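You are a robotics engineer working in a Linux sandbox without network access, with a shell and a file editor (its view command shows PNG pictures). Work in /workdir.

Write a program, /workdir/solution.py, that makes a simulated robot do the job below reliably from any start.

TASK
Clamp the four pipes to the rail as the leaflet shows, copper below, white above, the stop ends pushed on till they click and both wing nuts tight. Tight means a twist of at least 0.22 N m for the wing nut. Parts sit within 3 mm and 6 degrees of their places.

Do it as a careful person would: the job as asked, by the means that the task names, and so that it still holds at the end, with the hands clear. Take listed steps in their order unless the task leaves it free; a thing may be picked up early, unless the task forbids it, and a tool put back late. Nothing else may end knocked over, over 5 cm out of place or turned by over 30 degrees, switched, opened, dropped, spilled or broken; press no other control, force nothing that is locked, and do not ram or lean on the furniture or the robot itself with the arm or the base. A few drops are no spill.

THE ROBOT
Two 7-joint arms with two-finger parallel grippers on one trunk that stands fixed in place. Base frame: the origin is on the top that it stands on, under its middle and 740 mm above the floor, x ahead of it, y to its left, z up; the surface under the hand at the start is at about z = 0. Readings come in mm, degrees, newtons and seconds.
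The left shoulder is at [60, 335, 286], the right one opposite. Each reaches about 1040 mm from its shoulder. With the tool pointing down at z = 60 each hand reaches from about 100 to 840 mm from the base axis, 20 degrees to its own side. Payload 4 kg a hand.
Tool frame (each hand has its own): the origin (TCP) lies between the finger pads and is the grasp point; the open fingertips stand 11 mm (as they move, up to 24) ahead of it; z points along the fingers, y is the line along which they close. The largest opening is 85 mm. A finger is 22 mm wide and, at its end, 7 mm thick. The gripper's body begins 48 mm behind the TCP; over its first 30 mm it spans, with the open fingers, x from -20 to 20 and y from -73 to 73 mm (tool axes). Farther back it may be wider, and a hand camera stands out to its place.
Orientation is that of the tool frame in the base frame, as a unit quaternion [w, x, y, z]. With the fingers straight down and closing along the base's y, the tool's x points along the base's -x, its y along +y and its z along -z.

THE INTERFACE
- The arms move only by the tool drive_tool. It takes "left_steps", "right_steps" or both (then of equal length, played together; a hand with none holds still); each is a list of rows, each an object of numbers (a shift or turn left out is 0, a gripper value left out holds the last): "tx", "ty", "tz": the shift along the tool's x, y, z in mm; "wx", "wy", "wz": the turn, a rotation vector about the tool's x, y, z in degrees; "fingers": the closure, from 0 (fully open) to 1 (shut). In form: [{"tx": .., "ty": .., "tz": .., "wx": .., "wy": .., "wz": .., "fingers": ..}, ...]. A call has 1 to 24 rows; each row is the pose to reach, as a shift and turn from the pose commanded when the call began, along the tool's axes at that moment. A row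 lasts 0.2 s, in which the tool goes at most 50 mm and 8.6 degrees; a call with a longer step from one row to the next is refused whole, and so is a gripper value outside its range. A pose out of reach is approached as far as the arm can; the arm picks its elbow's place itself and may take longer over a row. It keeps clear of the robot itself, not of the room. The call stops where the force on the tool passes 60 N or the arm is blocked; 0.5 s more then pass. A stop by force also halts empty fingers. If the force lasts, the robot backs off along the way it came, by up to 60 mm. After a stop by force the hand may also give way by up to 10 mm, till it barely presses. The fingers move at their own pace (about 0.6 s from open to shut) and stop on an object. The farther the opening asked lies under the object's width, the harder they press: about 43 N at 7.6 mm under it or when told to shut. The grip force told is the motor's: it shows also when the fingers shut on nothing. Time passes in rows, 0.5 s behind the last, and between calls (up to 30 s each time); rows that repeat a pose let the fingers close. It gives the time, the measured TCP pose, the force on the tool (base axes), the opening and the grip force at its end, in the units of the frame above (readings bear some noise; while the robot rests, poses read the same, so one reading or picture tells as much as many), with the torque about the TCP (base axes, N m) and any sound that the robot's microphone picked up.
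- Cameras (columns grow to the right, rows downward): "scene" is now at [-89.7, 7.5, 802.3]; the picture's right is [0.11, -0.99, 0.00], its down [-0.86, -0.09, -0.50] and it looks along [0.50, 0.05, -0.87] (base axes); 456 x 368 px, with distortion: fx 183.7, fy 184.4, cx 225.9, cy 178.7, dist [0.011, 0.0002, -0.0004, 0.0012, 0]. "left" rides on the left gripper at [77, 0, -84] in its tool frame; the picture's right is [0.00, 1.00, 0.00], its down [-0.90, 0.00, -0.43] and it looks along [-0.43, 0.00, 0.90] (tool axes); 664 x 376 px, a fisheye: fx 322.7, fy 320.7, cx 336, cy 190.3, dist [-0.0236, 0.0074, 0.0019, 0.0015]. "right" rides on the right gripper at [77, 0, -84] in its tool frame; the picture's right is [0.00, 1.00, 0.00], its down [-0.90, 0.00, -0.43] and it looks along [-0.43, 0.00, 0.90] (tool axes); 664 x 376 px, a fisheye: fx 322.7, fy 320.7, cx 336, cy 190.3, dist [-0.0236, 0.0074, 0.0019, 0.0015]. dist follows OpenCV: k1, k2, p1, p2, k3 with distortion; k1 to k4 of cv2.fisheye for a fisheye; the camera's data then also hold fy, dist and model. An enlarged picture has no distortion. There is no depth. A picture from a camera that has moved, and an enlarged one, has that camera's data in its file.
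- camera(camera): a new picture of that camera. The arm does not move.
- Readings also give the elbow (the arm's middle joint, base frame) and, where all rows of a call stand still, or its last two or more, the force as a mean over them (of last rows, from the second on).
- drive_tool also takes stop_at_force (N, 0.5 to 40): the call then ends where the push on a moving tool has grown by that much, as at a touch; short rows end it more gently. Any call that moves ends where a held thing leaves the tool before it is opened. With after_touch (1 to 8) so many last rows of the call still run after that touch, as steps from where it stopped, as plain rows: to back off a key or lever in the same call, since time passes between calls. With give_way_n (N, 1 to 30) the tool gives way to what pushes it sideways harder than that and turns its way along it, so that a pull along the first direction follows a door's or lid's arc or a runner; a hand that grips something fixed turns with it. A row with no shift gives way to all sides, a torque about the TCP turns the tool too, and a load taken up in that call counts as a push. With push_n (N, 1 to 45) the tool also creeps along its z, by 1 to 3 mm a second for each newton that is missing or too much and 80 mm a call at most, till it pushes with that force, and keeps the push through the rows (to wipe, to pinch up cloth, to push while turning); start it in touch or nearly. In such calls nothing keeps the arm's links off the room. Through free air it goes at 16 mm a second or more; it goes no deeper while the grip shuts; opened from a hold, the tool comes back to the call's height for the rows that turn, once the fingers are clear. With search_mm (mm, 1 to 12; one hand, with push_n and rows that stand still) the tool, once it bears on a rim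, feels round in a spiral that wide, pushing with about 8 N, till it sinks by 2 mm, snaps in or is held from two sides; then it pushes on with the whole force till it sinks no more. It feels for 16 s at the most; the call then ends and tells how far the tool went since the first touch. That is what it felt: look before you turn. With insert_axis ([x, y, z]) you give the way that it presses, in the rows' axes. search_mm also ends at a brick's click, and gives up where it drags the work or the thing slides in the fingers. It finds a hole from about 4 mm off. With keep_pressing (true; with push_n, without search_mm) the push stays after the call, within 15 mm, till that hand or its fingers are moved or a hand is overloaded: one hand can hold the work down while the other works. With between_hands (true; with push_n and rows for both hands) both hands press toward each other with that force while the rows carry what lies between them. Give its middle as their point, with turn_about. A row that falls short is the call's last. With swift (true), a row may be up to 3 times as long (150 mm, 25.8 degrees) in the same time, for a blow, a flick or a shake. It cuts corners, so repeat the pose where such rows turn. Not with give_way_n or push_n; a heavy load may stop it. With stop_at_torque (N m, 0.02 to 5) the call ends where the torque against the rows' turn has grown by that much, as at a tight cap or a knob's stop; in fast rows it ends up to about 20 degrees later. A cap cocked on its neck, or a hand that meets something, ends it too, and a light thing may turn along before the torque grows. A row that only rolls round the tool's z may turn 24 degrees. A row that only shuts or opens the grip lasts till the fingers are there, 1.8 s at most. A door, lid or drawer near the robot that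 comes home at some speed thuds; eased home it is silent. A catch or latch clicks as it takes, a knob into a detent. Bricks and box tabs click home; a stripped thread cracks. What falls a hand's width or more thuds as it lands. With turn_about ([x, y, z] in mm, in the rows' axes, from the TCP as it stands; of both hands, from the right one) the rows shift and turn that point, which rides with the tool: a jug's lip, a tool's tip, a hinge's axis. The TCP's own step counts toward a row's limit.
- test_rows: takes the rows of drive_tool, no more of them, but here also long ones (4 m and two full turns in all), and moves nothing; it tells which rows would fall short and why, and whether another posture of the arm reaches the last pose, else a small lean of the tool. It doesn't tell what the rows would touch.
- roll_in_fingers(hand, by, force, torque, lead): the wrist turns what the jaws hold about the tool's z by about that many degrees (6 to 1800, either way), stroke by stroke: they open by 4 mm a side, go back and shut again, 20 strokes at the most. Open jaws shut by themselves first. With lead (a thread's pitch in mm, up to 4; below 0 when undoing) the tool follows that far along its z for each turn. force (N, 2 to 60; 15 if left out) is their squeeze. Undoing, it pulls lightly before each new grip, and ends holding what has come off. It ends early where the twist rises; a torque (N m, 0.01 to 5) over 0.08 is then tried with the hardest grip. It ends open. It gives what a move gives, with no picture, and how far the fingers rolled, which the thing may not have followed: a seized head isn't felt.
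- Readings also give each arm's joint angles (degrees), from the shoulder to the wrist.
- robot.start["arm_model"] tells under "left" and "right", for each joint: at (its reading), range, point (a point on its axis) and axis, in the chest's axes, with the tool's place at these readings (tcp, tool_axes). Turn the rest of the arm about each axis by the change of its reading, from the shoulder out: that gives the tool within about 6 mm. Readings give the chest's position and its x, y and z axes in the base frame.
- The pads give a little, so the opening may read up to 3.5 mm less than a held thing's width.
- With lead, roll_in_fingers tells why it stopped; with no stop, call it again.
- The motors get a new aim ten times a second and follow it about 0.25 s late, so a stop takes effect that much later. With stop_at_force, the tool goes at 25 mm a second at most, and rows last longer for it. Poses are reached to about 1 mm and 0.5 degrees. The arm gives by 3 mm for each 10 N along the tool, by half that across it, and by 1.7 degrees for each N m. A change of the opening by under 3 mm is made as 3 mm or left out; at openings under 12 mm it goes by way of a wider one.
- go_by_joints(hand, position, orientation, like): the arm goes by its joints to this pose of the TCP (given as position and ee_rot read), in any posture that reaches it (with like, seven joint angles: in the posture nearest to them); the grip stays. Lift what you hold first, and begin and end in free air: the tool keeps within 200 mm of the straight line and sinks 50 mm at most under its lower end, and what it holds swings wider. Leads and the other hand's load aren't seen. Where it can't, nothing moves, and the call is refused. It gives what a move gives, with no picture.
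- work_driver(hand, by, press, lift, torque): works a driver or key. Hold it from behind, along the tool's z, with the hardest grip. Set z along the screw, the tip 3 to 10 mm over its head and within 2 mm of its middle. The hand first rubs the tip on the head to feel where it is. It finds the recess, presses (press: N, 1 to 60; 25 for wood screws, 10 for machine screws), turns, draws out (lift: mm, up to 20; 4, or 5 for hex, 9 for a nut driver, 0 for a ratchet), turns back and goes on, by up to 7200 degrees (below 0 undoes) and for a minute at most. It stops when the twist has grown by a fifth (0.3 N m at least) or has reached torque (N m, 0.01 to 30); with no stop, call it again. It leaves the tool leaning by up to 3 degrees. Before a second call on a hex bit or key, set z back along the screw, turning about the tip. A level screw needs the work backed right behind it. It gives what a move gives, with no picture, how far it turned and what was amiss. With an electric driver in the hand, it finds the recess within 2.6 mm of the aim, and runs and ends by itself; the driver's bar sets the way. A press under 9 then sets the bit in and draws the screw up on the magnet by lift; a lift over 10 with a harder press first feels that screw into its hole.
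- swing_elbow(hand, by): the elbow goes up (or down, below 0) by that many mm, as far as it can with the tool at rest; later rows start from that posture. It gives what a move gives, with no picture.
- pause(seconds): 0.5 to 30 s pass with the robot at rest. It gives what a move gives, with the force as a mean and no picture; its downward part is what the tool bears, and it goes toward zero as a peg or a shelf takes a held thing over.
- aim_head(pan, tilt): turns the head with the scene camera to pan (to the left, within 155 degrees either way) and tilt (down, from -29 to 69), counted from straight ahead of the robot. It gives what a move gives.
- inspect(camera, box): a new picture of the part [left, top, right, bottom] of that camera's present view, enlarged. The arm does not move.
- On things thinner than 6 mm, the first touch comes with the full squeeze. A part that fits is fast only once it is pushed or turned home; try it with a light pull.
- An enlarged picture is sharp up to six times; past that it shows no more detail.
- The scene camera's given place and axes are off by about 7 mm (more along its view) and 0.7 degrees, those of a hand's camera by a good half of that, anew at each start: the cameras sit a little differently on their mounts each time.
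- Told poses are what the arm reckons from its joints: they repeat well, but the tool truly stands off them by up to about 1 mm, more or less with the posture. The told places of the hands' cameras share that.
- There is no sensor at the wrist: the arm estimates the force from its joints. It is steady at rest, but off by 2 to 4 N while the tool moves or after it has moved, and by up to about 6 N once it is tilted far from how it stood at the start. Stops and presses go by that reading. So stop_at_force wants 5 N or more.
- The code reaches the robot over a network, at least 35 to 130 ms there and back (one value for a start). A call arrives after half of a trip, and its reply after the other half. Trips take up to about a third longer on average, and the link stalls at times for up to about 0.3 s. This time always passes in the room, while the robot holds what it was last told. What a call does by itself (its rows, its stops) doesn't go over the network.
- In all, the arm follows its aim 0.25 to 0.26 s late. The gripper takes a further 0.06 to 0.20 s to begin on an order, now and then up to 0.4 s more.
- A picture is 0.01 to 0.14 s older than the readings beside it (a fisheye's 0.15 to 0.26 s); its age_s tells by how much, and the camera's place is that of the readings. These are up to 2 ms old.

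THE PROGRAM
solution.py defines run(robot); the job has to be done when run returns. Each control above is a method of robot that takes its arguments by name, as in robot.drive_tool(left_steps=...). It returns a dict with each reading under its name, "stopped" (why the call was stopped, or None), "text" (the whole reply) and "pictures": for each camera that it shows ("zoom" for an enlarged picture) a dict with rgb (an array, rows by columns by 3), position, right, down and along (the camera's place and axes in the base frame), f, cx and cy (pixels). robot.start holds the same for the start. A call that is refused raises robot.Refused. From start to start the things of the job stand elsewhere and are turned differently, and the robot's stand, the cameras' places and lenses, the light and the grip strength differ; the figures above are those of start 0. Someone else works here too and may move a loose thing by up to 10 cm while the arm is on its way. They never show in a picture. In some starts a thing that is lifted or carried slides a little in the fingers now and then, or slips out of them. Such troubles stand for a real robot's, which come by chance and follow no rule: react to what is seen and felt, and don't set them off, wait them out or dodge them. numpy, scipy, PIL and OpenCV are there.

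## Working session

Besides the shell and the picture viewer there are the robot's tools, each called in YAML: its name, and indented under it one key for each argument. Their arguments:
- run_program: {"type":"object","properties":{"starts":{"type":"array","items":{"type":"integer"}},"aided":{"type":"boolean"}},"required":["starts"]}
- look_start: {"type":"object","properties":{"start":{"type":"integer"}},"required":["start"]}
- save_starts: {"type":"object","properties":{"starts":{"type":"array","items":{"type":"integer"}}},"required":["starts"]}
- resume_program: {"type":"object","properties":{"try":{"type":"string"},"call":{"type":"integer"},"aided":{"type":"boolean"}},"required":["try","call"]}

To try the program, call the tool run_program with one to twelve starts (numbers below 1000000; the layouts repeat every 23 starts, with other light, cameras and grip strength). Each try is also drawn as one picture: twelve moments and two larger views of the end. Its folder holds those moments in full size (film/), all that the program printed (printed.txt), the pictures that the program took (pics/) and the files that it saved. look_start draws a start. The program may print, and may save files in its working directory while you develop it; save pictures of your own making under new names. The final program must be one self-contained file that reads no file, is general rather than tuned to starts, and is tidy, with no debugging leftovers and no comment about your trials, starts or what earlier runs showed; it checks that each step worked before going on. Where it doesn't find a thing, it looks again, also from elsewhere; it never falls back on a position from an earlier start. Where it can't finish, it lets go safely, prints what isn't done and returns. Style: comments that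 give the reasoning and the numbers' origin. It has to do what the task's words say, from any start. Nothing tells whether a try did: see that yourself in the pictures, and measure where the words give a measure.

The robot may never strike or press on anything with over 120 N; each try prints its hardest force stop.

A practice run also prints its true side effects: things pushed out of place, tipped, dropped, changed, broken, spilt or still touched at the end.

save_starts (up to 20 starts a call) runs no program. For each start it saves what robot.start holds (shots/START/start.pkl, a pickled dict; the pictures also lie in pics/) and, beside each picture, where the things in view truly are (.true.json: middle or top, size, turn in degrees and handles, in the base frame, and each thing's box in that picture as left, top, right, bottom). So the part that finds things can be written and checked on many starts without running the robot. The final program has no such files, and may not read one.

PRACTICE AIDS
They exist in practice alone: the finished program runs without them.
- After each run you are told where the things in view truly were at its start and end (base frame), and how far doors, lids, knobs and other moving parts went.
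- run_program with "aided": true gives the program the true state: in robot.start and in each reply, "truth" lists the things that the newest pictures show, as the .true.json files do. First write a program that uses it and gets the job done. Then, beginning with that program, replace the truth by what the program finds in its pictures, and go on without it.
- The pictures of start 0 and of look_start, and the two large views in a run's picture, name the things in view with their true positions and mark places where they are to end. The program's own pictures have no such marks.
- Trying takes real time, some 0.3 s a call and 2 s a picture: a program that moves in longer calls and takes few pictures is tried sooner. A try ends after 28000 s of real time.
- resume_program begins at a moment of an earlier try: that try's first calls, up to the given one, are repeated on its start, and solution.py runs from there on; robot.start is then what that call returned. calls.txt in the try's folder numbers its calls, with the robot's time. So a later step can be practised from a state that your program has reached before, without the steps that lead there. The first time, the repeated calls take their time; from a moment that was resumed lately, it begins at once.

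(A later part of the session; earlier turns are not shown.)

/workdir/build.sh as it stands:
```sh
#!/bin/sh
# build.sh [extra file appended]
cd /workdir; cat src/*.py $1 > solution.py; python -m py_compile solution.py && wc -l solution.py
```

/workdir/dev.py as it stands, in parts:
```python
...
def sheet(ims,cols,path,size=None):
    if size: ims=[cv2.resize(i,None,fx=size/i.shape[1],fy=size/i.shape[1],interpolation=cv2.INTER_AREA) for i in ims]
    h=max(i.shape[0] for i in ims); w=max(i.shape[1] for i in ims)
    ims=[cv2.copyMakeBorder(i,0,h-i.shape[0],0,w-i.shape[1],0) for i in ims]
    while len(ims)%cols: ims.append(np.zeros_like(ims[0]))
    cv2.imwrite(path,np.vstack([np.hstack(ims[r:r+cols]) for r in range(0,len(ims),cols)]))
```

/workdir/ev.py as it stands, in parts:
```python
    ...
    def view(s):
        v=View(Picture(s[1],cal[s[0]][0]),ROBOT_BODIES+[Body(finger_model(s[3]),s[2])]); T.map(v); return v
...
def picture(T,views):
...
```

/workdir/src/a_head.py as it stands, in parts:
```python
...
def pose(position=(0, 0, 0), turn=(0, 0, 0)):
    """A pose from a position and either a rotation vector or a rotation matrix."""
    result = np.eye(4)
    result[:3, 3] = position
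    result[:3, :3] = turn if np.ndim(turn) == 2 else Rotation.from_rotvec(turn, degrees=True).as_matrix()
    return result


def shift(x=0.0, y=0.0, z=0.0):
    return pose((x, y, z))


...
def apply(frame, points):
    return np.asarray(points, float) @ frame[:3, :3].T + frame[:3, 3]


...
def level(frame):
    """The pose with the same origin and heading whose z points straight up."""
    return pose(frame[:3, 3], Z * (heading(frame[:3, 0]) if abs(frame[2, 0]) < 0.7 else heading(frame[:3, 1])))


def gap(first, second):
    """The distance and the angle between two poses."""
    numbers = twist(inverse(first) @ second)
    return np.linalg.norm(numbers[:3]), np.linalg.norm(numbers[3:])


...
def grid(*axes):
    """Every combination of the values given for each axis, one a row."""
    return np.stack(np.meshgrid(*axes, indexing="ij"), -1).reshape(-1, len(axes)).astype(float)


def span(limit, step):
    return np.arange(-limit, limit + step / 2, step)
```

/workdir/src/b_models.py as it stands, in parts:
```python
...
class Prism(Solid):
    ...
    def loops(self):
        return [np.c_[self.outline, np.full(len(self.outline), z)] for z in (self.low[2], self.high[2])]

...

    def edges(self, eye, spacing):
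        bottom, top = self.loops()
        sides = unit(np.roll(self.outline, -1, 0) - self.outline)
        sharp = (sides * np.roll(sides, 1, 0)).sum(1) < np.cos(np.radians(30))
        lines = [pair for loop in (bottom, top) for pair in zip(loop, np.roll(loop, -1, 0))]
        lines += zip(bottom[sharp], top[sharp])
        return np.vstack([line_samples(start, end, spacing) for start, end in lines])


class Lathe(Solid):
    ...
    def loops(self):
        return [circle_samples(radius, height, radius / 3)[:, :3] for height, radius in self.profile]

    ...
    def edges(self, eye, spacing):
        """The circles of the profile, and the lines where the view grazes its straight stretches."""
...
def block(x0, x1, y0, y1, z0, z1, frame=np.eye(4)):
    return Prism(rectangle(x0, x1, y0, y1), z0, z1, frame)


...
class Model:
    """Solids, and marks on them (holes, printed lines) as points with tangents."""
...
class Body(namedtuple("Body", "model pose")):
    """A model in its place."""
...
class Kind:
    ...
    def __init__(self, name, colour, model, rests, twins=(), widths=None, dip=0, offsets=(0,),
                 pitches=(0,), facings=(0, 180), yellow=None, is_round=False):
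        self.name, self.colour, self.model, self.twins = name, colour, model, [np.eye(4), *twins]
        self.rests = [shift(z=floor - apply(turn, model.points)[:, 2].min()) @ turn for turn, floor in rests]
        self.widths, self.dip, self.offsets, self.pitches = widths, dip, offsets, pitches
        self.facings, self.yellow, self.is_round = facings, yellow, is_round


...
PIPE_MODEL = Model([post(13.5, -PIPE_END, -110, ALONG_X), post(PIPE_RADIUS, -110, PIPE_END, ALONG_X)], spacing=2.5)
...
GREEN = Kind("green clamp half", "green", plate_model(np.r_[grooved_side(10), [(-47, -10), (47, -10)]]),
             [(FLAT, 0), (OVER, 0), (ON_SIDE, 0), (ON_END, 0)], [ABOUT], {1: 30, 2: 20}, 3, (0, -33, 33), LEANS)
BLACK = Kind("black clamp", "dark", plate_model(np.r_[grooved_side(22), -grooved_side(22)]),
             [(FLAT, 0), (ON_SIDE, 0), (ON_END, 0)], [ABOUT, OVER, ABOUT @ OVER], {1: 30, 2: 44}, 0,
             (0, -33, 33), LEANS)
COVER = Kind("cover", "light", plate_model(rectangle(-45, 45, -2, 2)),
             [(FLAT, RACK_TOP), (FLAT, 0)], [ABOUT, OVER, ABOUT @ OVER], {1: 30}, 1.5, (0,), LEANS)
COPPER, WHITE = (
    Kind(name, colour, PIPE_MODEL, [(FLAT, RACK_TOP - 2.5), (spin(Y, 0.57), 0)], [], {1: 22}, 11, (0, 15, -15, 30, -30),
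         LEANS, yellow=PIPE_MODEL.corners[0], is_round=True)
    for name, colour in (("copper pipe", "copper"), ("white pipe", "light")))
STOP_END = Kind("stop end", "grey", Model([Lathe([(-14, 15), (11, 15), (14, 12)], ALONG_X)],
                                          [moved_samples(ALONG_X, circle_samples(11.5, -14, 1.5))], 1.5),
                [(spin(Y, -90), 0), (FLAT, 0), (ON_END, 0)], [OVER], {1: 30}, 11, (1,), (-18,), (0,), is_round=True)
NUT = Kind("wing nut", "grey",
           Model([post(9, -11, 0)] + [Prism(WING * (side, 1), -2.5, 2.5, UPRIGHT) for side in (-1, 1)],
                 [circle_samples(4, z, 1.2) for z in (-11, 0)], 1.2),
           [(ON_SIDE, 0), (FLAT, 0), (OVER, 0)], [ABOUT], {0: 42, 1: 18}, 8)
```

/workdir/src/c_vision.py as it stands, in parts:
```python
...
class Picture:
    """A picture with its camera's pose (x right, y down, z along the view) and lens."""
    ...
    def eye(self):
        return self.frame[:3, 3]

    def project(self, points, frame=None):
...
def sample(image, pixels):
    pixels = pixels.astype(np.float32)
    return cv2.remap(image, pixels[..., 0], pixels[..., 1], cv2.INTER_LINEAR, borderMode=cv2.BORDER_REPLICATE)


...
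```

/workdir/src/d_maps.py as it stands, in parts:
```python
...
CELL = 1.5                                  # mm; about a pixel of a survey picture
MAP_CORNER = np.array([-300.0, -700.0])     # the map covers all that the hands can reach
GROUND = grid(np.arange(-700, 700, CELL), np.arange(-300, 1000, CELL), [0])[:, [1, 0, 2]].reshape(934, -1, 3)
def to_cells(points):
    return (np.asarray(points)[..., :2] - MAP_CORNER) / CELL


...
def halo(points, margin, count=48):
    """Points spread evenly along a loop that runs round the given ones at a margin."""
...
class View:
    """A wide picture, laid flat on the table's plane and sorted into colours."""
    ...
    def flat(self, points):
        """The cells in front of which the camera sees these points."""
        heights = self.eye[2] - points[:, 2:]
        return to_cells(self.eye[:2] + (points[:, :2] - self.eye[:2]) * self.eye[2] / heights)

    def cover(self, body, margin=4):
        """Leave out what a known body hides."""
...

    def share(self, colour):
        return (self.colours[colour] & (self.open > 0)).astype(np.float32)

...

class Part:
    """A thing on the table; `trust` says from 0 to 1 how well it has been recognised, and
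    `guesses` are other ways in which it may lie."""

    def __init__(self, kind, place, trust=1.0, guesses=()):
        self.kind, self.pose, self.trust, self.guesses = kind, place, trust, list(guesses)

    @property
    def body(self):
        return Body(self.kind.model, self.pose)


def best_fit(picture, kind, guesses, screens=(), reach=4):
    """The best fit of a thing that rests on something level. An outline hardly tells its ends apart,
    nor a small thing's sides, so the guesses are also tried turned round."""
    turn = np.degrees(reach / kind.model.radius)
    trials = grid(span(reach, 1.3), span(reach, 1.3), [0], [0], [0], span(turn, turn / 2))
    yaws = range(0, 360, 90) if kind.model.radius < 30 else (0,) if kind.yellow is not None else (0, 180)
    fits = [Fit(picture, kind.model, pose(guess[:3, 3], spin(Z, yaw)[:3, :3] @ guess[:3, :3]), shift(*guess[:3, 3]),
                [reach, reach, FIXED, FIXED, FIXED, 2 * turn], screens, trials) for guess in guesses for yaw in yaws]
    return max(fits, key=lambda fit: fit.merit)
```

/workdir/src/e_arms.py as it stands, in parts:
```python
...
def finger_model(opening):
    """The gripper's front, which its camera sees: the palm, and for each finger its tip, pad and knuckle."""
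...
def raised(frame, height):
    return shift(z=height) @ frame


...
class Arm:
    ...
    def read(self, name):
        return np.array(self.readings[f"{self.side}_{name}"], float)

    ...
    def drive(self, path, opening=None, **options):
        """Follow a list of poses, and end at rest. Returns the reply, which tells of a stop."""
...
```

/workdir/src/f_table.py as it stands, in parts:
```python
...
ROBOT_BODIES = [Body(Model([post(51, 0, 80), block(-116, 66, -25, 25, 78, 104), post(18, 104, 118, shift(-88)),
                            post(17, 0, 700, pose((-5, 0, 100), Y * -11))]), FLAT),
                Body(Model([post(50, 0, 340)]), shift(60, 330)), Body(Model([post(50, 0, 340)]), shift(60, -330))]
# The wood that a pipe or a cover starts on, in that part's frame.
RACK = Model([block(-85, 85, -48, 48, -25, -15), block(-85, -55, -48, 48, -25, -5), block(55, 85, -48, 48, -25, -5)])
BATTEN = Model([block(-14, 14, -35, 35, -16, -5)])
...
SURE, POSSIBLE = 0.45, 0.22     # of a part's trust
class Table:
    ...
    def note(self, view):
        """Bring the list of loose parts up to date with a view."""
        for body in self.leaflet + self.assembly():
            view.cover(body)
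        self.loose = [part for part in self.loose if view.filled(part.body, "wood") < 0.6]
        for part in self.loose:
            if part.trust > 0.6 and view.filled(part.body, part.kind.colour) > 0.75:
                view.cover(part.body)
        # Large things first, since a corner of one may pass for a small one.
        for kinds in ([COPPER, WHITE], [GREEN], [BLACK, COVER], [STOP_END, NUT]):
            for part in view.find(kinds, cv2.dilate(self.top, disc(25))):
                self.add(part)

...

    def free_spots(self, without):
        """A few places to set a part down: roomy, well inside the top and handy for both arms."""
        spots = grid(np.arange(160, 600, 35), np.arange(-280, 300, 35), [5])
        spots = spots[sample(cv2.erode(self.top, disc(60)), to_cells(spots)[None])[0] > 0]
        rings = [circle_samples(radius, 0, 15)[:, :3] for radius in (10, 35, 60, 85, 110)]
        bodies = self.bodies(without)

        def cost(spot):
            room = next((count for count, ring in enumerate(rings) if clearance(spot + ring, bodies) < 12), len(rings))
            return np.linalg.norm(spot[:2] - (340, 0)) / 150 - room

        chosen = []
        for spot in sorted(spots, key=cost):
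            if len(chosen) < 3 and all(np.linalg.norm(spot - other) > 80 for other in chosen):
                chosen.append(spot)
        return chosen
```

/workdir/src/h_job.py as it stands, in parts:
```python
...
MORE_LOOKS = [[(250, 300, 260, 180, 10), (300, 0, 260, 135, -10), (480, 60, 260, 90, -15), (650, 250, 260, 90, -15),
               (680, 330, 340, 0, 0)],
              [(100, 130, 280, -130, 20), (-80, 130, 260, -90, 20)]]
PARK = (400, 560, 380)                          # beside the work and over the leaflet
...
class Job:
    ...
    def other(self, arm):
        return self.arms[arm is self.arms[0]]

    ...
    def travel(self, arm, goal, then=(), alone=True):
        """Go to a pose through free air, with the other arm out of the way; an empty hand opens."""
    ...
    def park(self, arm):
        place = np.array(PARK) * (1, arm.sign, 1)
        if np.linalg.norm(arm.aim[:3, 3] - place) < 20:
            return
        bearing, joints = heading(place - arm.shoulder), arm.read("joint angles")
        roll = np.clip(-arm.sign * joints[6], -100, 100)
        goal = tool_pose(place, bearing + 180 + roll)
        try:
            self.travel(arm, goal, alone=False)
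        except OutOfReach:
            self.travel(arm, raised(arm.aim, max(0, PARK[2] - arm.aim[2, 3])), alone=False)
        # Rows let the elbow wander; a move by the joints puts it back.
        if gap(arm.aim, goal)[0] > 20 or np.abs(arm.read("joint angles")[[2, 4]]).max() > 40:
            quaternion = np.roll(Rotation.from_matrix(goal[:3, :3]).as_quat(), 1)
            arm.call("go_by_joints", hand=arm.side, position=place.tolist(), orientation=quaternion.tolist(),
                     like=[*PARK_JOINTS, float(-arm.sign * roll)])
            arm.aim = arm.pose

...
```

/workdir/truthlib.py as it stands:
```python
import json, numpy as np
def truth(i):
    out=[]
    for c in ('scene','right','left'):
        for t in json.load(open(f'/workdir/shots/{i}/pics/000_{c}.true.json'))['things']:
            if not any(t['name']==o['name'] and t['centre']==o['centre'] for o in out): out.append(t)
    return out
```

run_program:
  starts: [0,1,2,3,4,5]

```text
start 0: the program ran to its end; ended at 150 s after 143 calls; force stops 0; side effects: none; picture: runs/019_start0/film.png
truly, at the start (base frame, mm): green clamp half middle [205.0, 333.0, 10.0], turned 32.0 degrees; black middle clamp middle [217.0, -49.0, 22.0], turned 135.0 degrees; green clamp half middle [130.0, 1.0, 10.0], turned 160.0 degrees; clamp cover plate middle [318.0, 222.0, 16.0], turned 112.0 degrees; green clamp half middle [233.0, 76.0, 10.0], turned 139.0 degrees; black middle clamp middle [279.0, -191.0, 22.0], turned 153.0 degrees; green clamp half middle [107.0, 99.0, 10.0], turned 121.0 degrees; clamp cover plate middle [293.0, 285.0, 16.0], turned 112.0 degrees; copper pipe length middle [592.0, -220.0, 25.0], turned 161.0 degrees; copper pipe length middle [649.0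, -239.0, 25.0], turned 161.0 degrees; white pipe length middle [706.0, -259.0, 25.0], turned 161.0 degrees; white pipe length middle [762.0, -278.0, 25.0], turned 161.0 degrees; wing nut middle [456.0, 177.0, 9.0], turned 128.0 degrees; wing nut middle [532.0, -48.0, 9.0], turned 58.0 degrees; pipe stop end middle [437.0, 79.0, 14.0], turned -179.0 degrees; pipe stop end middle [542.0, 88.0, 14.0], turned 120.0 degrees
truly, at the end (base frame, mm): green clamp half middle [205.0, 333.0, 10.0], turned 32.0 degrees; black middle clamp middle [217.0, -49.0, 22.0], turned 135.0 degrees; green clamp half middle [130.0, 1.0, 10.0], turned 160.0 degrees; clamp cover plate middle [318.0, 222.0, 16.0], turned 112.0 degrees; green clamp half middle [233.0, 76.0, 10.0], turned 139.0 degrees; black middle clamp middle [279.0, -191.0, 22.0], turned 153.0 degrees; green clamp half middle [107.0, 99.0, 10.0], turned 121.0 degrees; clamp cover plate middle [293.0, 285.0, 16.0], turned 112.0 degrees; copper pipe length middle [592.0, -220.0, 25.0], turned 161.0 degrees; copper pipe length middle [649.0, -239.0, 25.0], turned 161.0 degrees; white pipe length middle [706.0, -259.0, 25.0], turned 161.0 degrees; white pipe length middle [762.0, -278.0, 25.0], turned 161.0 degrees; wing nut middle [456.0, 177.0, 9.0], turned 128.0 degrees; wing nut middle [532.0, -48.0, 9.0], turned 58.0 degrees; pipe stop end middle [437.0, 79.0, 14.0], turned -179.0 degrees; pipe stop end middle [542.0, 88.0, 14.0], turned 120.0 degrees
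cal [0.79, 0.9, 0.77, 0.78] [ 0.48  3.61  0.57  0.28  0.06 -0.02] [417.2  -77.96  -0.25 135.24]
cal [0.84, 0.73, 0.78, 0.81] [-1.2  -3.49  8.11  0.23 -0.58 -0.04] [416.69 -76.78  -0.13 134.91]
16 cpu 18 t 142.8

start 1: the program ran to its end; ended at 154 s after 176 calls; force stops 0; side effects: none; picture: runs/019_start1/film.png
truly, at the start (base frame, mm): green clamp half middle [285.0, 78.0, 10.0], turned -74.0 degrees; black middle clamp middle [211.0, -157.0, 22.0], turned 112.0 degrees; green clamp half middle [164.0, 93.0, 10.0], turned 121.0 degrees; clamp cover plate middle [296.0, 264.0, 16.0], turned 138.0 degrees; green clamp half middle [355.0, 185.0, 10.0], turned 145.0 degrees; black middle clamp middle [-34.0, 225.0, 22.0], turned -61.0 degrees; green clamp half middle [133.0, 227.0, 10.0], turned 116.0 degrees; clamp cover plate middle [245.0, 310.0, 16.0], turned 138.0 degrees; copper pipe length middle [642.0, -230.0, 25.0], turned 146.0 degrees; copper pipe length middle [691.0, -263.0, 25.0], turned 146.0 degrees; white pipe length middle [741.0, -297.0, 25.0], turned 146.0 degrees; white pipe length middle [790.0, -331.0, 25.0], turned 146.0 degrees; wing nut middle [619.0, -93.0, 9.0], turned -104.0 degrees; wing nut middle [388.0, 128.0, 9.0], turned -19.0 degrees; pipe stop end middle [495.0, -226.0, 14.0], turned -176.0 degrees; pipe stop end middle [520.0, 40.0, 14.0], turned -95.0 degrees
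truly, at the end (base frame, mm): green clamp half middle [285.0, 78.0, 10.0], turned -74.0 degrees; black middle clamp middle [211.0, -157.0, 22.0], turned 112.0 degrees; green clamp half middle [164.0, 93.0, 10.0], turned 121.0 degrees; clamp cover plate middle [296.0, 264.0, 16.0], turned 138.0 degrees; green clamp half middle [355.0, 185.0, 10.0], turned 145.0 degrees; black middle clamp middle [-34.0, 225.0, 22.0], turned -61.0 degrees; green clamp half middle [133.0, 227.0, 10.0], turned 116.0 degrees; clamp cover plate middle [245.0, 310.0, 16.0], turned 138.0 degrees; copper pipe length middle [642.0, -230.0, 25.0], turned 146.0 degrees; copper pipe length middle [691.0, -263.0, 25.0], turned 146.0 degrees; white pipe length middle [741.0, -297.0, 25.0], turned 146.0 degrees; white pipe length middle [790.0, -331.0, 25.0], turned 146.0 degrees; wing nut middle [619.0, -93.0, 9.0], turned -104.0 degrees; wing nut middle [388.0, 128.0, 9.0], turned -19.0 degrees; pipe stop end middle [495.0, -226.0, 14.0], turned -176.0 degrees; pipe stop end middle [520.0, 40.0, 14.0], turned -95.0 degrees
cal [0.88, 0.82, 0.8, 0.83] [-4.29 -1.46  4.38  0.2   0.23  0.13] [418.31 -77.47   0.06 134.84]
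cal [0.76, 0.66, 0.75, 0.8] [-1.88 -1.24 -3.78  0.29 -0.21  0.06] [417.03 -77.87  -0.15 134.99]
14 cpu 18 t 153.9

start 2: the program ran to its end; ended at 154 s after 177 calls; force stops 0; side effects: none; picture: runs/019_start2/film.png
truly, at the start (base frame, mm): green clamp half middle [162.0, -9.0, 10.0], turned 128.0 degrees; black middle clamp middle [235.0, -81.0, 22.0], turned -169.0 degrees; green clamp half middle [128.0, 52.0, 10.0], turned 127.0 degrees; clamp cover plate middle [279.0, 124.0, 16.0], turned 109.0 degrees; green clamp half middle [306.0, 24.0, 10.0], turned 159.0 degrees; black middle clamp middle [495.0, 77.0, 22.0], turned 9.0 degrees; green clamp half middle [100.0, 170.0, 10.0], turned 122.0 degrees; clamp cover plate middle [257.0, 188.0, 16.0], turned 109.0 degrees; copper pipe length middle [643.0, -301.0, 25.0], turned 147.0 degrees; copper pipe length middle [693.0, -335.0, 25.0], turned 147.0 degrees; white pipe length middle [743.0, -368.0, 25.0], turned 147.0 degrees; white pipe length middle [793.0, -401.0, 25.0], turned 147.0 degrees; wing nut middle [315.0, -201.0, 9.0], turned -51.0 degrees; wing nut middle [197.0, 236.0, 9.0], turned -93.0 degrees; pipe stop end middle [548.0, -250.0, 14.0], turned 134.0 degrees; pipe stop end middle [757.0, -155.0, 14.0], turned 8.0 degrees
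truly, at the end (base frame, mm): green clamp half middle [162.0, -9.0, 10.0], turned 128.0 degrees; black middle clamp middle [235.0, -81.0, 22.0], turned -169.0 degrees; green clamp half middle [128.0, 52.0, 10.0], turned 127.0 degrees; clamp cover plate middle [279.0, 124.0, 16.0], turned 109.0 degrees; green clamp half middle [306.0, 24.0, 10.0], turned 159.0 degrees; black middle clamp middle [495.0, 77.0, 22.0], turned 9.0 degrees; green clamp half middle [100.0, 170.0, 10.0], turned 122.0 degrees; clamp cover plate middle [257.0, 188.0, 16.0], turned 109.0 degrees; copper pipe length middle [643.0, -301.0, 25.0], turned 147.0 degrees; copper pipe length middle [693.0, -335.0, 25.0], turned 147.0 degrees; white pipe length middle [743.0, -368.0, 25.0], turned 147.0 degrees; white pipe length middle [793.0, -401.0, 25.0], turned 147.0 degrees; wing nut middle [315.0, -201.0, 9.0], turned -51.0 degrees; wing nut middle [197.0, 236.0, 9.0], turned -93.0 degrees; pipe stop end middle [548.0, -250.0, 14.0], turned 134.0 degrees; pipe stop end middle [757.0, -155.0, 14.0], turned 8.0 degrees
cal [0.81, 0.74, 0.79, 0.78] [-1.32  4.09  1.55  0.08 -0.32  0.32] [ 418.83 -149.49   -0.02  135.  ]
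cal [0.71, 0.78, 0.71, 0.76] [-2.53 -2.88 -0.39  0.5  -0.01 -0.47] [ 418.52 -148.28   -0.05  134.71]
14 cpu 19 t 153.5

start 3: the program ran to its end; ended at 137 s after 128 calls; force stops 0; side effects: none; picture: runs/019_start3/film.png
truly, at the start (base frame, mm): green clamp half middle [228.0, 73.0, 10.0], turned -108.0 degrees; black middle clamp middle [144.0, -6.0, 22.0], turned -15.0 degrees; green clamp half middle [128.0, 100.0, 10.0], turned 130.0 degrees; clamp cover plate middle [70.0, 184.0, 16.0], turned 139.0 degrees; green clamp half middle [130.0, 241.0, 10.0], turned 51.0 degrees; black middle clamp middle [-141.0, 0.0, 22.0], turned -157.0 degrees; green clamp half middle [-64.0, 106.0, 10.0], turned 121.0 degrees; clamp cover plate middle [18.0, 228.0, 16.0], turned 139.0 degrees; copper pipe length middle [491.0, -287.0, 25.0], turned 126.0 degrees; copper pipe length middle [527.0, -335.0, 25.0], turned 126.0 degrees; white pipe length middle [562.0, -384.0, 25.0], turned 126.0 degrees; white pipe length middle [597.0, -432.0, 25.0], turned 126.0 degrees; wing nut middle [48.0, -115.0, 9.0], turned -174.0 degrees; wing nut middle [489.0, -131.0, 9.0], turned -117.0 degrees; pipe stop end middle [589.0, -141.0, 14.0], turned -130.0 degrees; pipe stop end middle [335.0, -311.0, 14.0], turned 22.0 degrees
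truly, at the end (base frame, mm): green clamp half middle [228.0, 73.0, 10.0], turned -108.0 degrees; black middle clamp middle [144.0, -6.0, 22.0], turned -15.0 degrees; green clamp half middle [128.0, 100.0, 10.0], turned 130.0 degrees; clamp cover plate middle [70.0, 184.0, 16.0], turned 139.0 degrees; green clamp half middle [130.0, 241.0, 10.0], turned 51.0 degrees; black middle clamp middle [-141.0, 0.0, 22.0], turned -157.0 degrees; green clamp half middle [-64.0, 106.0, 10.0], turned 121.0 degrees; clamp cover plate middle [18.0, 228.0, 16.0], turned 139.0 degrees; copper pipe length middle [491.0, -287.0, 25.0], turned 126.0 degrees; copper pipe length middle [527.0, -335.0, 25.0], turned 126.0 degrees; white pipe length middle [562.0, -384.0, 25.0], turned 126.0 degrees; white pipe length middle [597.0, -432.0, 25.0], turned 126.0 degrees; wing nut middle [48.0, -115.0, 9.0], turned -174.0 degrees; wing nut middle [489.0, -131.0, 9.0], turned -117.0 degrees; pipe stop end middle [589.0, -141.0, 14.0], turned -130.0 degrees; pipe stop end middle [335.0, -311.0, 14.0], turned 22.0 degrees
cal [0.83, 0.76, 0.79, 0.82] [-1.85 -4.96 -2.49  0.04 -0.25 -0.32] [ 276.27 -149.     -0.05  135.08]
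cal [0.78, 0.77, 0.82, 0.76] [ 1.85  2.2  -1.75  0.25  0.05  0.43] [ 275.51 -148.42    0.02  134.8 ]
16 cpu 16 t 128.5

start 4: the program ran to its end; ended at 187 s after 123 calls; force stops 0; side effects: none; picture: runs/019_start4/film.png
truly, at the start (base frame, mm): green clamp half middle [251.0, 354.0, 10.0], turned -68.0 degrees; black middle clamp middle [243.0, -5.0, 22.0], turned 122.0 degrees; green clamp half middle [102.0, 87.0, 10.0], turned 154.0 degrees; clamp cover plate middle [301.0, 143.0, 16.0], turned 107.0 degrees; green clamp half middle [480.0, 72.0, 10.0], turned -43.0 degrees; black middle clamp middle [129.0, -19.0, 22.0], turned -58.0 degrees; green clamp half middle [86.0, 173.0, 10.0], turned 121.0 degrees; clamp cover plate middle [281.0, 208.0, 16.0], turned 107.0 degrees; copper pipe length middle [687.0, -178.0, 25.0], turned 110.0 degrees; copper pipe length middle [707.0, -235.0, 25.0], turned 110.0 degrees; white pipe length middle [727.0, -291.0, 25.0], turned 110.0 degrees; white pipe length middle [747.0, -348.0, 25.0], turned 110.0 degrees; wing nut middle [551.0, -158.0, 9.0], turned 89.0 degrees; wing nut middle [490.0, 172.0, 9.0], turned -107.0 degrees; pipe stop end middle [585.0, 62.0, 14.0], turned 43.0 degrees; pipe stop end middle [347.0, -194.0, 14.0], turned 116.0 degrees
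truly, at the end (base frame, mm): green clamp half middle [251.0, 354.0, 10.0], turned -68.0 degrees; black middle clamp middle [243.0, -5.0, 22.0], turned 122.0 degrees; green clamp half middle [102.0, 87.0, 10.0], turned 154.0 degrees; clamp cover plate middle [301.0, 143.0, 16.0], turned 107.0 degrees; green clamp half middle [480.0, 72.0, 10.0], turned -43.0 degrees; black middle clamp middle [129.0, -19.0, 22.0], turned -58.0 degrees; green clamp half middle [86.0, 173.0, 10.0], turned 121.0 degrees; clamp cover plate middle [281.0, 208.0, 16.0], turned 107.0 degrees; copper pipe length middle [687.0, -178.0, 25.0], turned 110.0 degrees; copper pipe length middle [707.0, -235.0, 25.0], turned 110.0 degrees; white pipe length middle [727.0, -291.0, 25.0], turned 110.0 degrees; white pipe length middle [747.0, -348.0, 25.0], turned 110.0 degrees; wing nut middle [551.0, -158.0, 9.0], turned 89.0 degrees; wing nut middle [490.0, 172.0, 9.0], turned -107.0 degrees; pipe stop end middle [585.0, 62.0, 14.0], turned 43.0 degrees; pipe stop end middle [347.0, -194.0, 14.0], turned 116.0 degrees
cal [0.86, 0.91, 0.84, 0.85] [ 0.31  1.84  8.7  -0.47  0.23  0.52] [418.23 -78.45   0.03 134.95]
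cal [0.88, 0.57, 0.79, 0.83] [  0.85   3.59 -10.14  -0.14   0.32   0.16] [416.69 -77.66  -0.18 134.74]
20 cpu 13 t 187.1

start 5: the program ran to its end; ended at 161 s after 176 calls; force stops 0; side effects: none; picture: runs/019_start5/film.png
truly, at the start (base frame, mm): green clamp half middle [522.0, 95.0, 10.0], turned -42.0 degrees; black middle clamp middle [356.0, 82.0, 22.0], turned -47.0 degrees; green clamp half middle [162.0, 35.0, 10.0], turned 94.0 degrees; clamp cover plate middle [243.0, 219.0, 16.0], turned 112.0 degrees; green clamp half middle [296.0, 142.0, 10.0], turned 112.0 degrees; black middle clamp middle [372.0, 270.0, 22.0], turned -171.0 degrees; green clamp half middle [62.0, 120.0, 10.0], turned 154.0 degrees; clamp cover plate middle [218.0, 283.0, 16.0], turned 112.0 degrees; copper pipe length middle [675.0, -241.0, 25.0], turned 154.0 degrees; copper pipe length middle [729.0, -268.0, 25.0], turned 154.0 degrees; white pipe length middle [783.0, -295.0, 25.0], turned 154.0 degrees; white pipe length middle [837.0, -321.0, 25.0], turned 154.0 degrees; wing nut middle [606.0, -24.0, 9.0], turned 163.0 degrees; wing nut middle [335.0, -35.0, 9.0], turned 29.0 degrees; pipe stop end middle [491.0, -12.0, 14.0], turned 73.0 degrees; pipe stop end middle [267.0, -99.0, 14.0], turned 11.0 degrees
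truly, at the end (base frame, mm): green clamp half middle [522.0, 95.0, 10.0], turned -42.0 degrees; black middle clamp middle [356.0, 82.0, 22.0], turned -47.0 degrees; green clamp half middle [162.0, 35.0, 10.0], turned 94.0 degrees; clamp cover plate middle [243.0, 219.0, 16.0], turned 112.0 degrees; green clamp half middle [296.0, 142.0, 10.0], turned 112.0 degrees; black middle clamp middle [372.0, 270.0, 22.0], turned -171.0 degrees; green clamp half middle [62.0, 120.0, 10.0], turned 154.0 degrees; clamp cover plate middle [218.0, 283.0, 16.0], turned 112.0 degrees; copper pipe length middle [675.0, -241.0, 25.0], turned 154.0 degrees; copper pipe length middle [729.0, -268.0, 25.0], turned 154.0 degrees; white pipe length middle [783.0, -295.0, 25.0], turned 154.0 degrees; white pipe length middle [837.0, -321.0, 25.0], turned 154.0 degrees; wing nut middle [606.0, -24.0, 9.0], turned 163.0 degrees; wing nut middle [335.0, -35.0, 9.0], turned 29.0 degrees; pipe stop end middle [491.0, -12.0, 14.0], turned 73.0 degrees; pipe stop end middle [267.0, -99.0, 14.0], turned 11.0 degrees
cal [0.81, 0.75, 0.77, 0.79] [-2.22 -3.45  5.66  0.04 -0.2   0.02] [ 453.73 -112.69   -0.12  134.93]
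cal [0.73, 0.86, 0.76, 0.76] [ 7.19  1.16 -1.04 -0.29  0.04 -0.05] [ 452.38 -112.61   -0.15  134.92]
14 cpu 19 t 160.9
```

```bash
cd /workdir && cat > t1.py <<'E'
from dev import *
for i in range(6):
    shots,cal=pickle.load(open(f'runs/019_start{i}/views.pkl','rb'))
    print(i,[(s[0][0],)+tuple(int(v) for v in (s[2][:2,3]/10).round()*10) for s in shots[6:]])
E
python t1.py; sed -n 60,110p runs/019_start1/calls.txt | cut -c1-150
```

```text
0 [('r', 250, -300), ('r', 300, 0), ('r', 480, -60), ('r', 650, -250), ('r', 680, -330), ('l', 250, 300), ('l', 300, 0), ('l', 480, 60), ('l', 650, 250), ('l', 680, 330)]
1 [('l', 250, 300), ('l', 300, 0), ('l', 480, 60), ('l', 650, 250), ('l', 680, 330), ('l', 100, 130), ('r', 100, -130), ('r', -80, -130)]
2 [('l', 250, 300), ('l', 300, 0), ('l', 480, 60), ('l', 650, 250), ('l', 680, 330), ('l', 100, 130), ('r', 100, -130), ('r', -80, -130)]
3 [('l', 250, 300), ('l', 300, 0), ('l', 480, 60), ('l', 650, 250), ('l', 680, 330), ('r', 250, -300), ('r', 300, 0), ('r', 480, -60), ('r', 650, -250), ('r', 680, -330)]
4 [('r', 250, -300), ('r', 300, 0), ('r', 480, -60), ('r', 650, -250), ('r', 680, -330), ('l', 250, 300), ('l', 300, 0), ('l', 480, 60), ('l', 650, 250), ('l', 680, 330), ('l', 100, 130), ('l', -80, 130), ('r', 100, -130), ('r', -80, -130)]
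5 [('l', 250, 300), ('l', 300, 0), ('l', 480, 60), ('l', 650, 250), ('l', 680, 330), ('l', 100, 130), ('r', 100, -130), ('r', -80, -130)]
60 86.2 s drive_tool
61 86.3 s inspect
62 87.8 s test_rows
63 90.5 s drive_tool
64 90.6 s camera
65 91.0 s test_rows
66 93.2 s drive_tool
67 93.3 s camera
68 93.7 s test_rows
69 96.5 s drive_tool
70 96.6 s camera
71 97.0 s test_rows
72 99.1 s drive_tool
73 99.2 s camera
74 99.6 s test_rows
75 103.2 s drive_tool
76 103.3 s camera
77 103.6 s test_rows
78 103.8 s test_rows
79 103.9 s test_rows
80 104.1 s test_rows
81 104.3 s test_rows
82 104.6 s test_rows
83 104.8 s test_rows
84 105.1 s test_rows
85 105.2 s test_rows
86 105.4 s test_rows
87 105.6 s test_rows
88 105.8 s test_rows
89 106.0 s test_rows
90 106.2 s test_rows
91 106.4 s test_rows
92 106.5 s test_rows
93 106.7 s test_rows
94 106.9 s test_rows
95 107.1 s test_rows
96 107.3 s test_rows
97 107.5 s test_rows
98 107.6 s test_rows
99 107.8 s test_rows
100 108.0 s test_rows
101 108.1 s test_rows
102 108.3 s test_rows
103 108.5 s test_rows
104 108.8 s test_rows
105 109.0 s test_rows
106 109.1 s test_rows
107 109.2 s test_rows
108 109.5 s test_rows
109 109.7 s test_rows
110 109.9 s test_rows
```

```bash
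cd /workdir && cat > x_dbg.py <<'E'
def run(robot):
    np.set_printoptions(precision=1,suppress=True,linewidth=150)
    st=robot.start
    print(st.keys())
    for k in ('left_position','left_joint angles','right_position','right_joint angles','left_elbow'): print(k,st[k])
    for rows in ([{'tz':0}],[{'tz':-40}],[{'tz':-40,'tx':100,'wz':20}],[{'tz':-40,'tx':100,'wz':-20}]):
        print(robot.test_rows(left_steps=rows)['text'])
E
./build.sh x_dbg.py
```

```text
1140 solution.py
```

resume_program:
  try: "019_start1"
  call: 76

```text
start 1: the program ran to its end; ended at 104 s after 4 calls; force stops 0; side effects: none; picture: runs/020_start1/film.png
truly, at the start (base frame, mm): green clamp half middle [285.0, 78.0, 10.0], turned -74.0 degrees; black middle clamp middle [211.0, -157.0, 22.0], turned 112.0 degrees; green clamp half middle [164.0, 93.0, 10.0], turned 121.0 degrees; clamp cover plate middle [296.0, 264.0, 16.0], turned 138.0 degrees; green clamp half middle [355.0, 185.0, 10.0], turned 145.0 degrees; black middle clamp middle [-34.0, 225.0, 22.0], turned -61.0 degrees; green clamp half middle [133.0, 227.0, 10.0], turned 116.0 degrees; clamp cover plate middle [245.0, 310.0, 16.0], turned 138.0 degrees; copper pipe length middle [642.0, -230.0, 25.0], turned 146.0 degrees; copper pipe length middle [691.0, -263.0, 25.0], turned 146.0 degrees; white pipe length middle [741.0, -297.0, 25.0], turned 146.0 degrees; white pipe length middle [790.0, -331.0, 25.0], turned 146.0 degrees; wing nut middle [619.0, -93.0, 9.0], turned -104.0 degrees; wing nut middle [388.0, 128.0, 9.0], turned -19.0 degrees; pipe stop end middle [495.0, -226.0, 14.0], turned -176.0 degrees; pipe stop end middle [520.0, 40.0, 14.0], turned -95.0 degrees
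truly, at the end (base frame, mm): green clamp half middle [285.0, 78.0, 10.0], turned -74.0 degrees; black middle clamp middle [211.0, -157.0, 22.0], turned 112.0 degrees; green clamp half middle [164.0, 93.0, 10.0], turned 121.0 degrees; clamp cover plate middle [296.0, 264.0, 16.0], turned 138.0 degrees; green clamp half middle [355.0, 185.0, 10.0], turned 145.0 degrees; black middle clamp middle [-34.0, 225.0, 22.0], turned -61.0 degrees; green clamp half middle [133.0, 227.0, 10.0], turned 116.0 degrees; clamp cover plate middle [245.0, 310.0, 16.0], turned 138.0 degrees; copper pipe length middle [642.0, -230.0, 25.0], turned 146.0 degrees; copper pipe length middle [691.0, -263.0, 25.0], turned 146.0 degrees; white pipe length middle [741.0, -297.0, 25.0], turned 146.0 degrees; white pipe length middle [790.0, -331.0, 25.0], turned 146.0 degrees; wing nut middle [619.0, -93.0, 9.0], turned -104.0 degrees; wing nut middle [388.0, 128.0, 9.0], turned -19.0 degrees; pipe stop end middle [495.0, -226.0, 14.0], turned -176.0 degrees; pipe stop end middle [520.0, 40.0, 14.0], turned -95.0 degrees
dict_keys(['stopped', 'text', 'time_s', 'left_position', 'left_ee_rot', 'left_wrist_force', 'left_moment', 'left_width', 'left_grip_force', 'left_joint angles', 'left_elbow', 'right_position', 'right_ee_rot', 'right_wrist_force', 'right_moment', 'right_width', 'right_grip_force', 'right_joint angles', 'right_elbow', 'chest position', 'chest axes', 'head pan, tilt', 'taken', 'pictures', 'arm_model'])
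left_position [679.7, 329.6, 339.9]
left_joint angles [-4.4, 50.4, -22.1, 23.9, 17.8, 107.1, 175.3]
right_position [400.0, -560.4, 380.0]
right_joint angles [-33.9, 13.3, 0.7, 77.7, -0.4, 89.1, 100.5]
left_elbow [381.2, 361.1, 556.0]
every row is in reach
left hand would fall short: row 1 (row 1: joint 6, 7 at its end (1 is at the shoulder); short by 11.0 mm and 0.0 degrees; no clear posture reaches the last pose from here; it does with the tool turned by [0.0, -15.0, 0.0] degrees about the base axes)
every row is in reach
every row is in reach
```

```bash
cd /workdir && python - <<'E'
p='src/h_job.py'; s=open(p).read()
s=s.replace("(680, 330, 340, 0, 0)]","(680, 400, 260, 90, -15)]")
s=s.replace("""        except OutOfReach:
            self.travel(arm, raised(arm.aim, max(0, PARK[2] - arm.aim[2, 3])), alone=False)
""","""        except OutOfReach:
            arm.drive([raised(arm.aim, max(0, PARK[2] - arm.aim[2, 3]))])
""")
open(p,'w').write(s)
E
cat > t2.py <<'E'
from ev import *
run='runs/019_start5'
shots,cal=pickle.load(open(run+'/views.pkl','rb'))
print([(s[0],s[2][:2,3].round()) for s in shots[:6]])
print([ (t['centre'],t['yaw']) for t in truth(5) if 'pipe l' in t['name']])
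ims=[]
for run,k in (('runs/019_start5',3),('runs/019_start0',9)):
    shots,cal=pickle.load(open(run+'/views.pkl','rb'))
    s=shots[k]
    v=View(Picture(s[1],cal[s[0]][0]),ROBOT_BODIES+[Body(finger_model(s[3]),s[2])])
    im=sample(v.picture.rgb,v.picture.project(GROUND))[...,::-1].copy()
    cl=np.zeros_like(im)
    for c,col in (('wood',(60,90,120)),('grey',(128,128,128)),('light',(255,255,255)),('dark',(40,40,40)),('green',(0,255,0)),('copper',(0,0,255)),('yellow',(0,255,255))): cl[v.share(c)>0]=col
    i=int(run[-1])
    for t in truth(i):
        if 'pipe l' in t['name']:
            P=pose(t['centre'],Z*(t['yaw']-90))
            cv2.polylines(im,[cv2.convexHull(v.flat(apply(P,PIPE_MODEL.points)).round().astype(np.int32))],True,(255,0,0),1)
    a,b=to_cells([450,-560]).astype(int),to_cells([990,-20]).astype(int)
    ims+=[cv2.resize(x[a[1]:b[1],a[0]:b[0]][::-1],None,fx=1.6,fy=1.6) for x in (im,cl)]
sheet(ims,2,'o.png')
E
python t2.py
```

```text
[('left', array([560., 170.])), ('left', array([330., 230.])), ('left', array([210., 130.])), ('right', array([ 560., -170.])), ('right', array([ 330., -230.])), ('right', array([ 210., -129.]))]
[([675.0, -241.0, 25.0], 154.0), ([729.0, -268.0, 25.0], 154.0), ([783.0, -295.0, 25.0], 154.0), ([837.0, -321.0, 25.0], 154.0)]
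```

View /workdir/o.png

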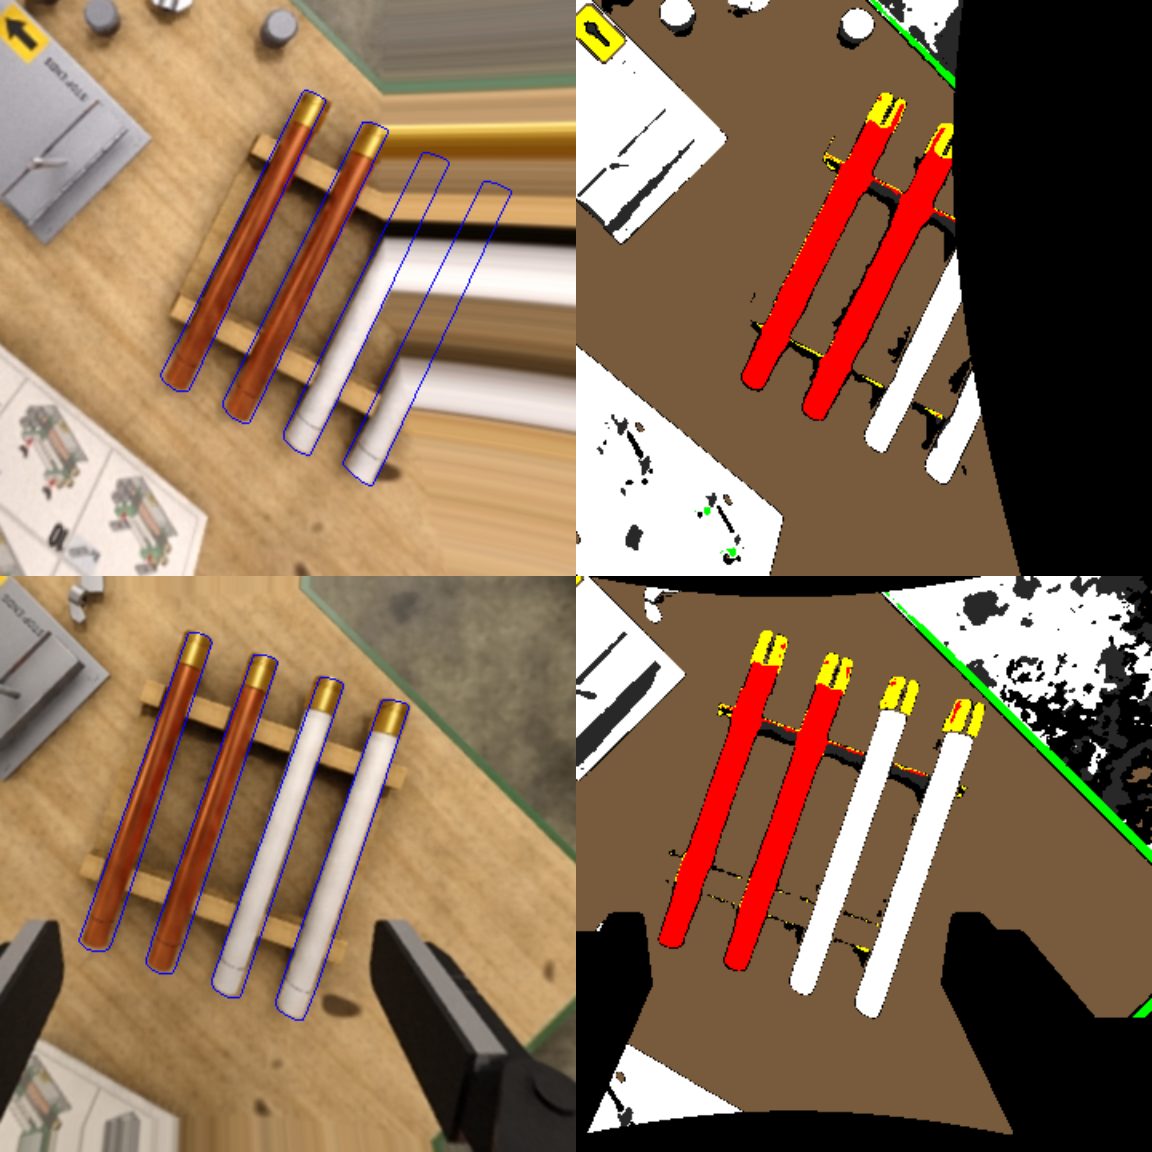

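```bash
cd /workdir && python - <<'E'
p='src/d_maps.py'; s=open(p).read()
a=s.index("    def share(self, colour):"); b=s.index("class Part:")
s=s[:a]+'''    def share(self, *colours):
        return (np.any([self.colours[colour] for colour in colours], axis=0) & (self.open > 0)).astype(np.float32)

    def filled(self, body, share):
        """The mean of a share over a body's outline."""
        return sample(share, self.flat(apply(body.pose, body.model.core))[None]).mean()

    def seeds(self, colour, region):
        """The middles of the colour's blobs: where it is denser than round about."""
        share = self.share(colour) * region
        density = cv2.GaussianBlur(share, (0, 0), 9 / CELL) - 0.5 * cv2.blur(share, (round(90 / CELL),) * 2)
        peaks = density == cv2.dilate(density, np.ones((round(32 / CELL),) * 2, np.uint8))
        return np.argwhere((density > 0.2) & peaks)[:, ::-1] * CELL + MAP_CORNER

    def match(self, kind, rest, seed, share, yellow):
        """The pose near a seed in which a thing's outline is best filled with its colour, and free of
        it outside; and the difference of the two shares, as a score. A rough search leads a fine one."""
        marked = kind.yellow is not None
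        anchor = kind.yellow.mean(0) if marked else np.zeros(3)
        rest = shift(*-apply(rest, anchor)[:2]) @ rest
        spot = seed + (self.eye[:2] - seed) * apply(rest, anchor)[2] / self.eye[2]
        reach = 10 if marked else 0.6 * kind.model.radius
        step = min(30, np.degrees(12 / np.linalg.norm(apply(rest, kind.model.points)[:, :2], axis=1).max()))
        yaws = np.arange(0, 360 if marked else 180, step)
        for shifts in (grid(*[span(reach, reach / 4)] * 2), grid(*[span(reach / 4, reach / 12)] * 2)):
            def mean(image, cells):
                return sample(image, cells + shifts[:, None] / CELL).mean(1)

            scores = []
            for yaw in yaws:
                place = pose([*spot, 0], Z * yaw) @ rest
                scores.append(mean(share, self.flat(apply(place, kind.model.core)))
                              - mean(share, halo(self.flat(apply(place, kind.model.points)), 4 / CELL)))
                if marked:
                    scores[-1] *= np.minimum(2 * mean(yellow, self.flat(apply(place, (kind.yellow + anchor) / 2))), 1)
            best = np.unravel_index(np.argmax(scores), np.shape(scores))
            spot, yaw = spot + shifts[best[1]], yaws[best[0]]
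            yaws = yaw + span(step / 2, step / 4)
        return np.max(scores), pose([*spot, 0], Z * yaw) @ rest

    def find(self, kinds, region, least=0.42):
        """The things of these kinds in the region, best first; each hides its place from the later ones."""
        matches, found = [], []
        for kind in kinds:
            shares = self.share(*kind.colours), self.share("yellow")
            for seed in self.seeds(kind.colours[-1], region):
                rests = [self.match(kind, kind.rests[0], seed, *shares)]
                if least / 2 < rests[0][0]:
                    rests += [self.match(kind, rest, seed, *shares) for rest in kind.rests[1:]]
                rests.sort(key=lambda entry: -entry[0])
                if rests[0][0] > least:
                    matches.append((rests[0][0], kind, [place for score, place in rests if score > 0.75 * rests[0][0]]))
        for score, kind, guesses in sorted(matches, key=lambda match: -match[0]):
            if self.filled(Body(kind.model, guesses[0]), self.share(*kind.colours)) > 0.5:
                fit = best_fit(self.picture, kind, guesses)
                found.append(Part(kind, fit.pose, score * fit.support, guesses))
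                self.cover(found[-1].body)
        return found


'''+s[b:]
open(p,'w').write(s)

p='src/b_models.py'; s=open(p).read()
s=s.replace("""        self.name, self.colour, self.model, self.twins = name, colour, model, [np.eye(4), *twins]
""","""        self.name, self.model, self.twins = name, model, [np.eye(4), *twins]
        self.colours = (colour,) if yellow is None else (colour, "yellow")
""")
s=s.replace("""    def edges(self, eye, spacing):
        bottom, top = self.loops()""","""    def edges(self, eye, spacing):
        return self.creases(spacing)

    @functools.lru_cache(None)
    def creases(self, spacing):
        bottom, top = self.loops()""")
open(p,'w').write(s)

p='src/f_table.py'; s=open(p).read()
s=s.replace("RACK = Model([block(-85, 85, -48, 48, -25, -15), block(-85, -55, -48, 48, -25, -5), block(55, 85, -48, 48, -25, -5)])",
"RACK = Model([block(-92, 92, -48, 48, -25, -15), block(-92, -68, -48, 48, -25, -5), block(68, 92, -48, 48, -25, -5)])")
a=s.index("        self.loose = [part for part in self.loose if view.filled"); b=s.index("    def free_spots")
s=s[:a]+'''        wood = view.share("wood")
        self.loose = [part for part in self.loose if view.filled(part.body, wood) < 0.6]
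        for part in self.loose:
            if part.trust > 0.6 and view.filled(part.body, wood) < 0.2:
                view.cover(part.body)
        # Large things first, since a corner of one may pass for a small one.
        region = cv2.dilate(self.top, np.ones((25, 25), np.uint8))
        for kinds in ([COPPER, WHITE], [GREEN], [BLACK, COVER], [STOP_END, NUT]):
            for part in view.find(kinds, region):
                self.add(part)

    def add(self, part):
        """Take a find into the list, unless it is off the top or a better one is in its place."""
        if part.trust < POSSIBLE or sample(self.top, to_cells(part.core)[None]).mean() < 0.7:
            return
        rivals = [other for other in self.loose if part.overlaps(other)]
        if all(part.trust > other.trust for other in rivals):
            self.loose = [other for other in self.loose if other not in rivals] + [part]
            stand = {COPPER: RACK, WHITE: RACK, COVER: BATTEN}.get(part.kind)
            if stand and part.trust > SURE and not self.fitted:
                self.stands = [body for body in self.stands if gap(body.pose, part.pose)[0] > 20]
                self.stands.append(Body(stand, level(part.pose) @ shift(z=part.kind.rests[0][2, 3] - part.pose[2, 3])))

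'''+s[b:]
open(p,'w').write(s)
p='src/d_maps.py'; s=open(p).read()
s=s.replace('''        return Body(self.kind.model, self.pose)
''','''        return Body(self.kind.model, self.pose)

    @property
    def core(self):
        return apply(self.pose, self.kind.model.core)

    def overlaps(self, other):
        """Whether, seen from above, a third of either part lies on the other."""
        near = np.linalg.norm((self.core[:, None] - other.core)[..., :2], axis=2) < 6
        return max(near.any(0).mean(), near.any(1).mean()) > 1 / 3
''')
open(p,'w').write(s)
E
python ev.py runs/019_start[0-5]
```

```text
18s 0 6 [] green  e3.3 t1.00; copper e12.9 t0.96; white  e13.4 t0.92; white  e17.6 t0.67; stop e e2.1 t0.78 REST; stop e e1.2 t0.77 REST
30s 1 14 ['white pipe', 'stop end'] copper e15.9 t0.83; copper e17.8 t0.86; white  e3.2 t0.66; MISS white pipe [790.0, -331.0, 25.0]; wing n e2.1 t0.67 REST; stop e e1.6 t0.87 REST; extra cover [ 833. -290.] t0.54; extra wing n [ 788. -347.] t0.40; extra cover [ 743. -429.] t0.38; extra wing n [ 219. -438.] t0.33
30s 2 14 ['white pipe'] green  e4.1 t0.83; green  e4.2 t0.95; cover e4.9 t0.95; green  e1.6 t0.78 REST; black  e3.4 t0.64; cover e5.2 t0.91; copper e13.5 t0.79; copper e14.1 t0.94; MISS white pipe [743.0, -368.0, 25.0]; MISS white pipe [793.0, -401.0, 25.0]; wing n e3.0 t0.53; stop e e7.9 t0.84 REST; stop e e1.8 t0.76 REST; extra cover [ 781. -323.] t0.56; extra wing n [ 843. -316.] t0.32; extra cover [ 692. -459.] t0.37; extra cover [ 743. -492.] t0.47; extra cover [ 788. -439.] t0.48; extra stop e [ 728. -408.] t0.36
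31s 3 16 ['black clamp'] MISS black midd [-141.0, 0.0, 22.0]; copper e12.7 t0.85; wing n e3.0 t0.62 REST; extra wing n [-178.   32.] t0.37; extra wing n [-154.  -31.] t0.45
26s 4 11 [] green  e3.9 t0.80; copper e18.4 t0.70; white  e13.2 t0.85; wing n e7.7 t0.49 REST; stop e e3.8 t0.76; extra cover [ 699. -321.] t0.55; extra copper [ 711. -231.] t0.66
26s 5 14 ['white pipe'] copper e16.0 t0.82; copper e16.4 t0.86; MISS white pipe [837.0, -321.0, 25.0]; extra cover [ 803. -427.] t0.47
```

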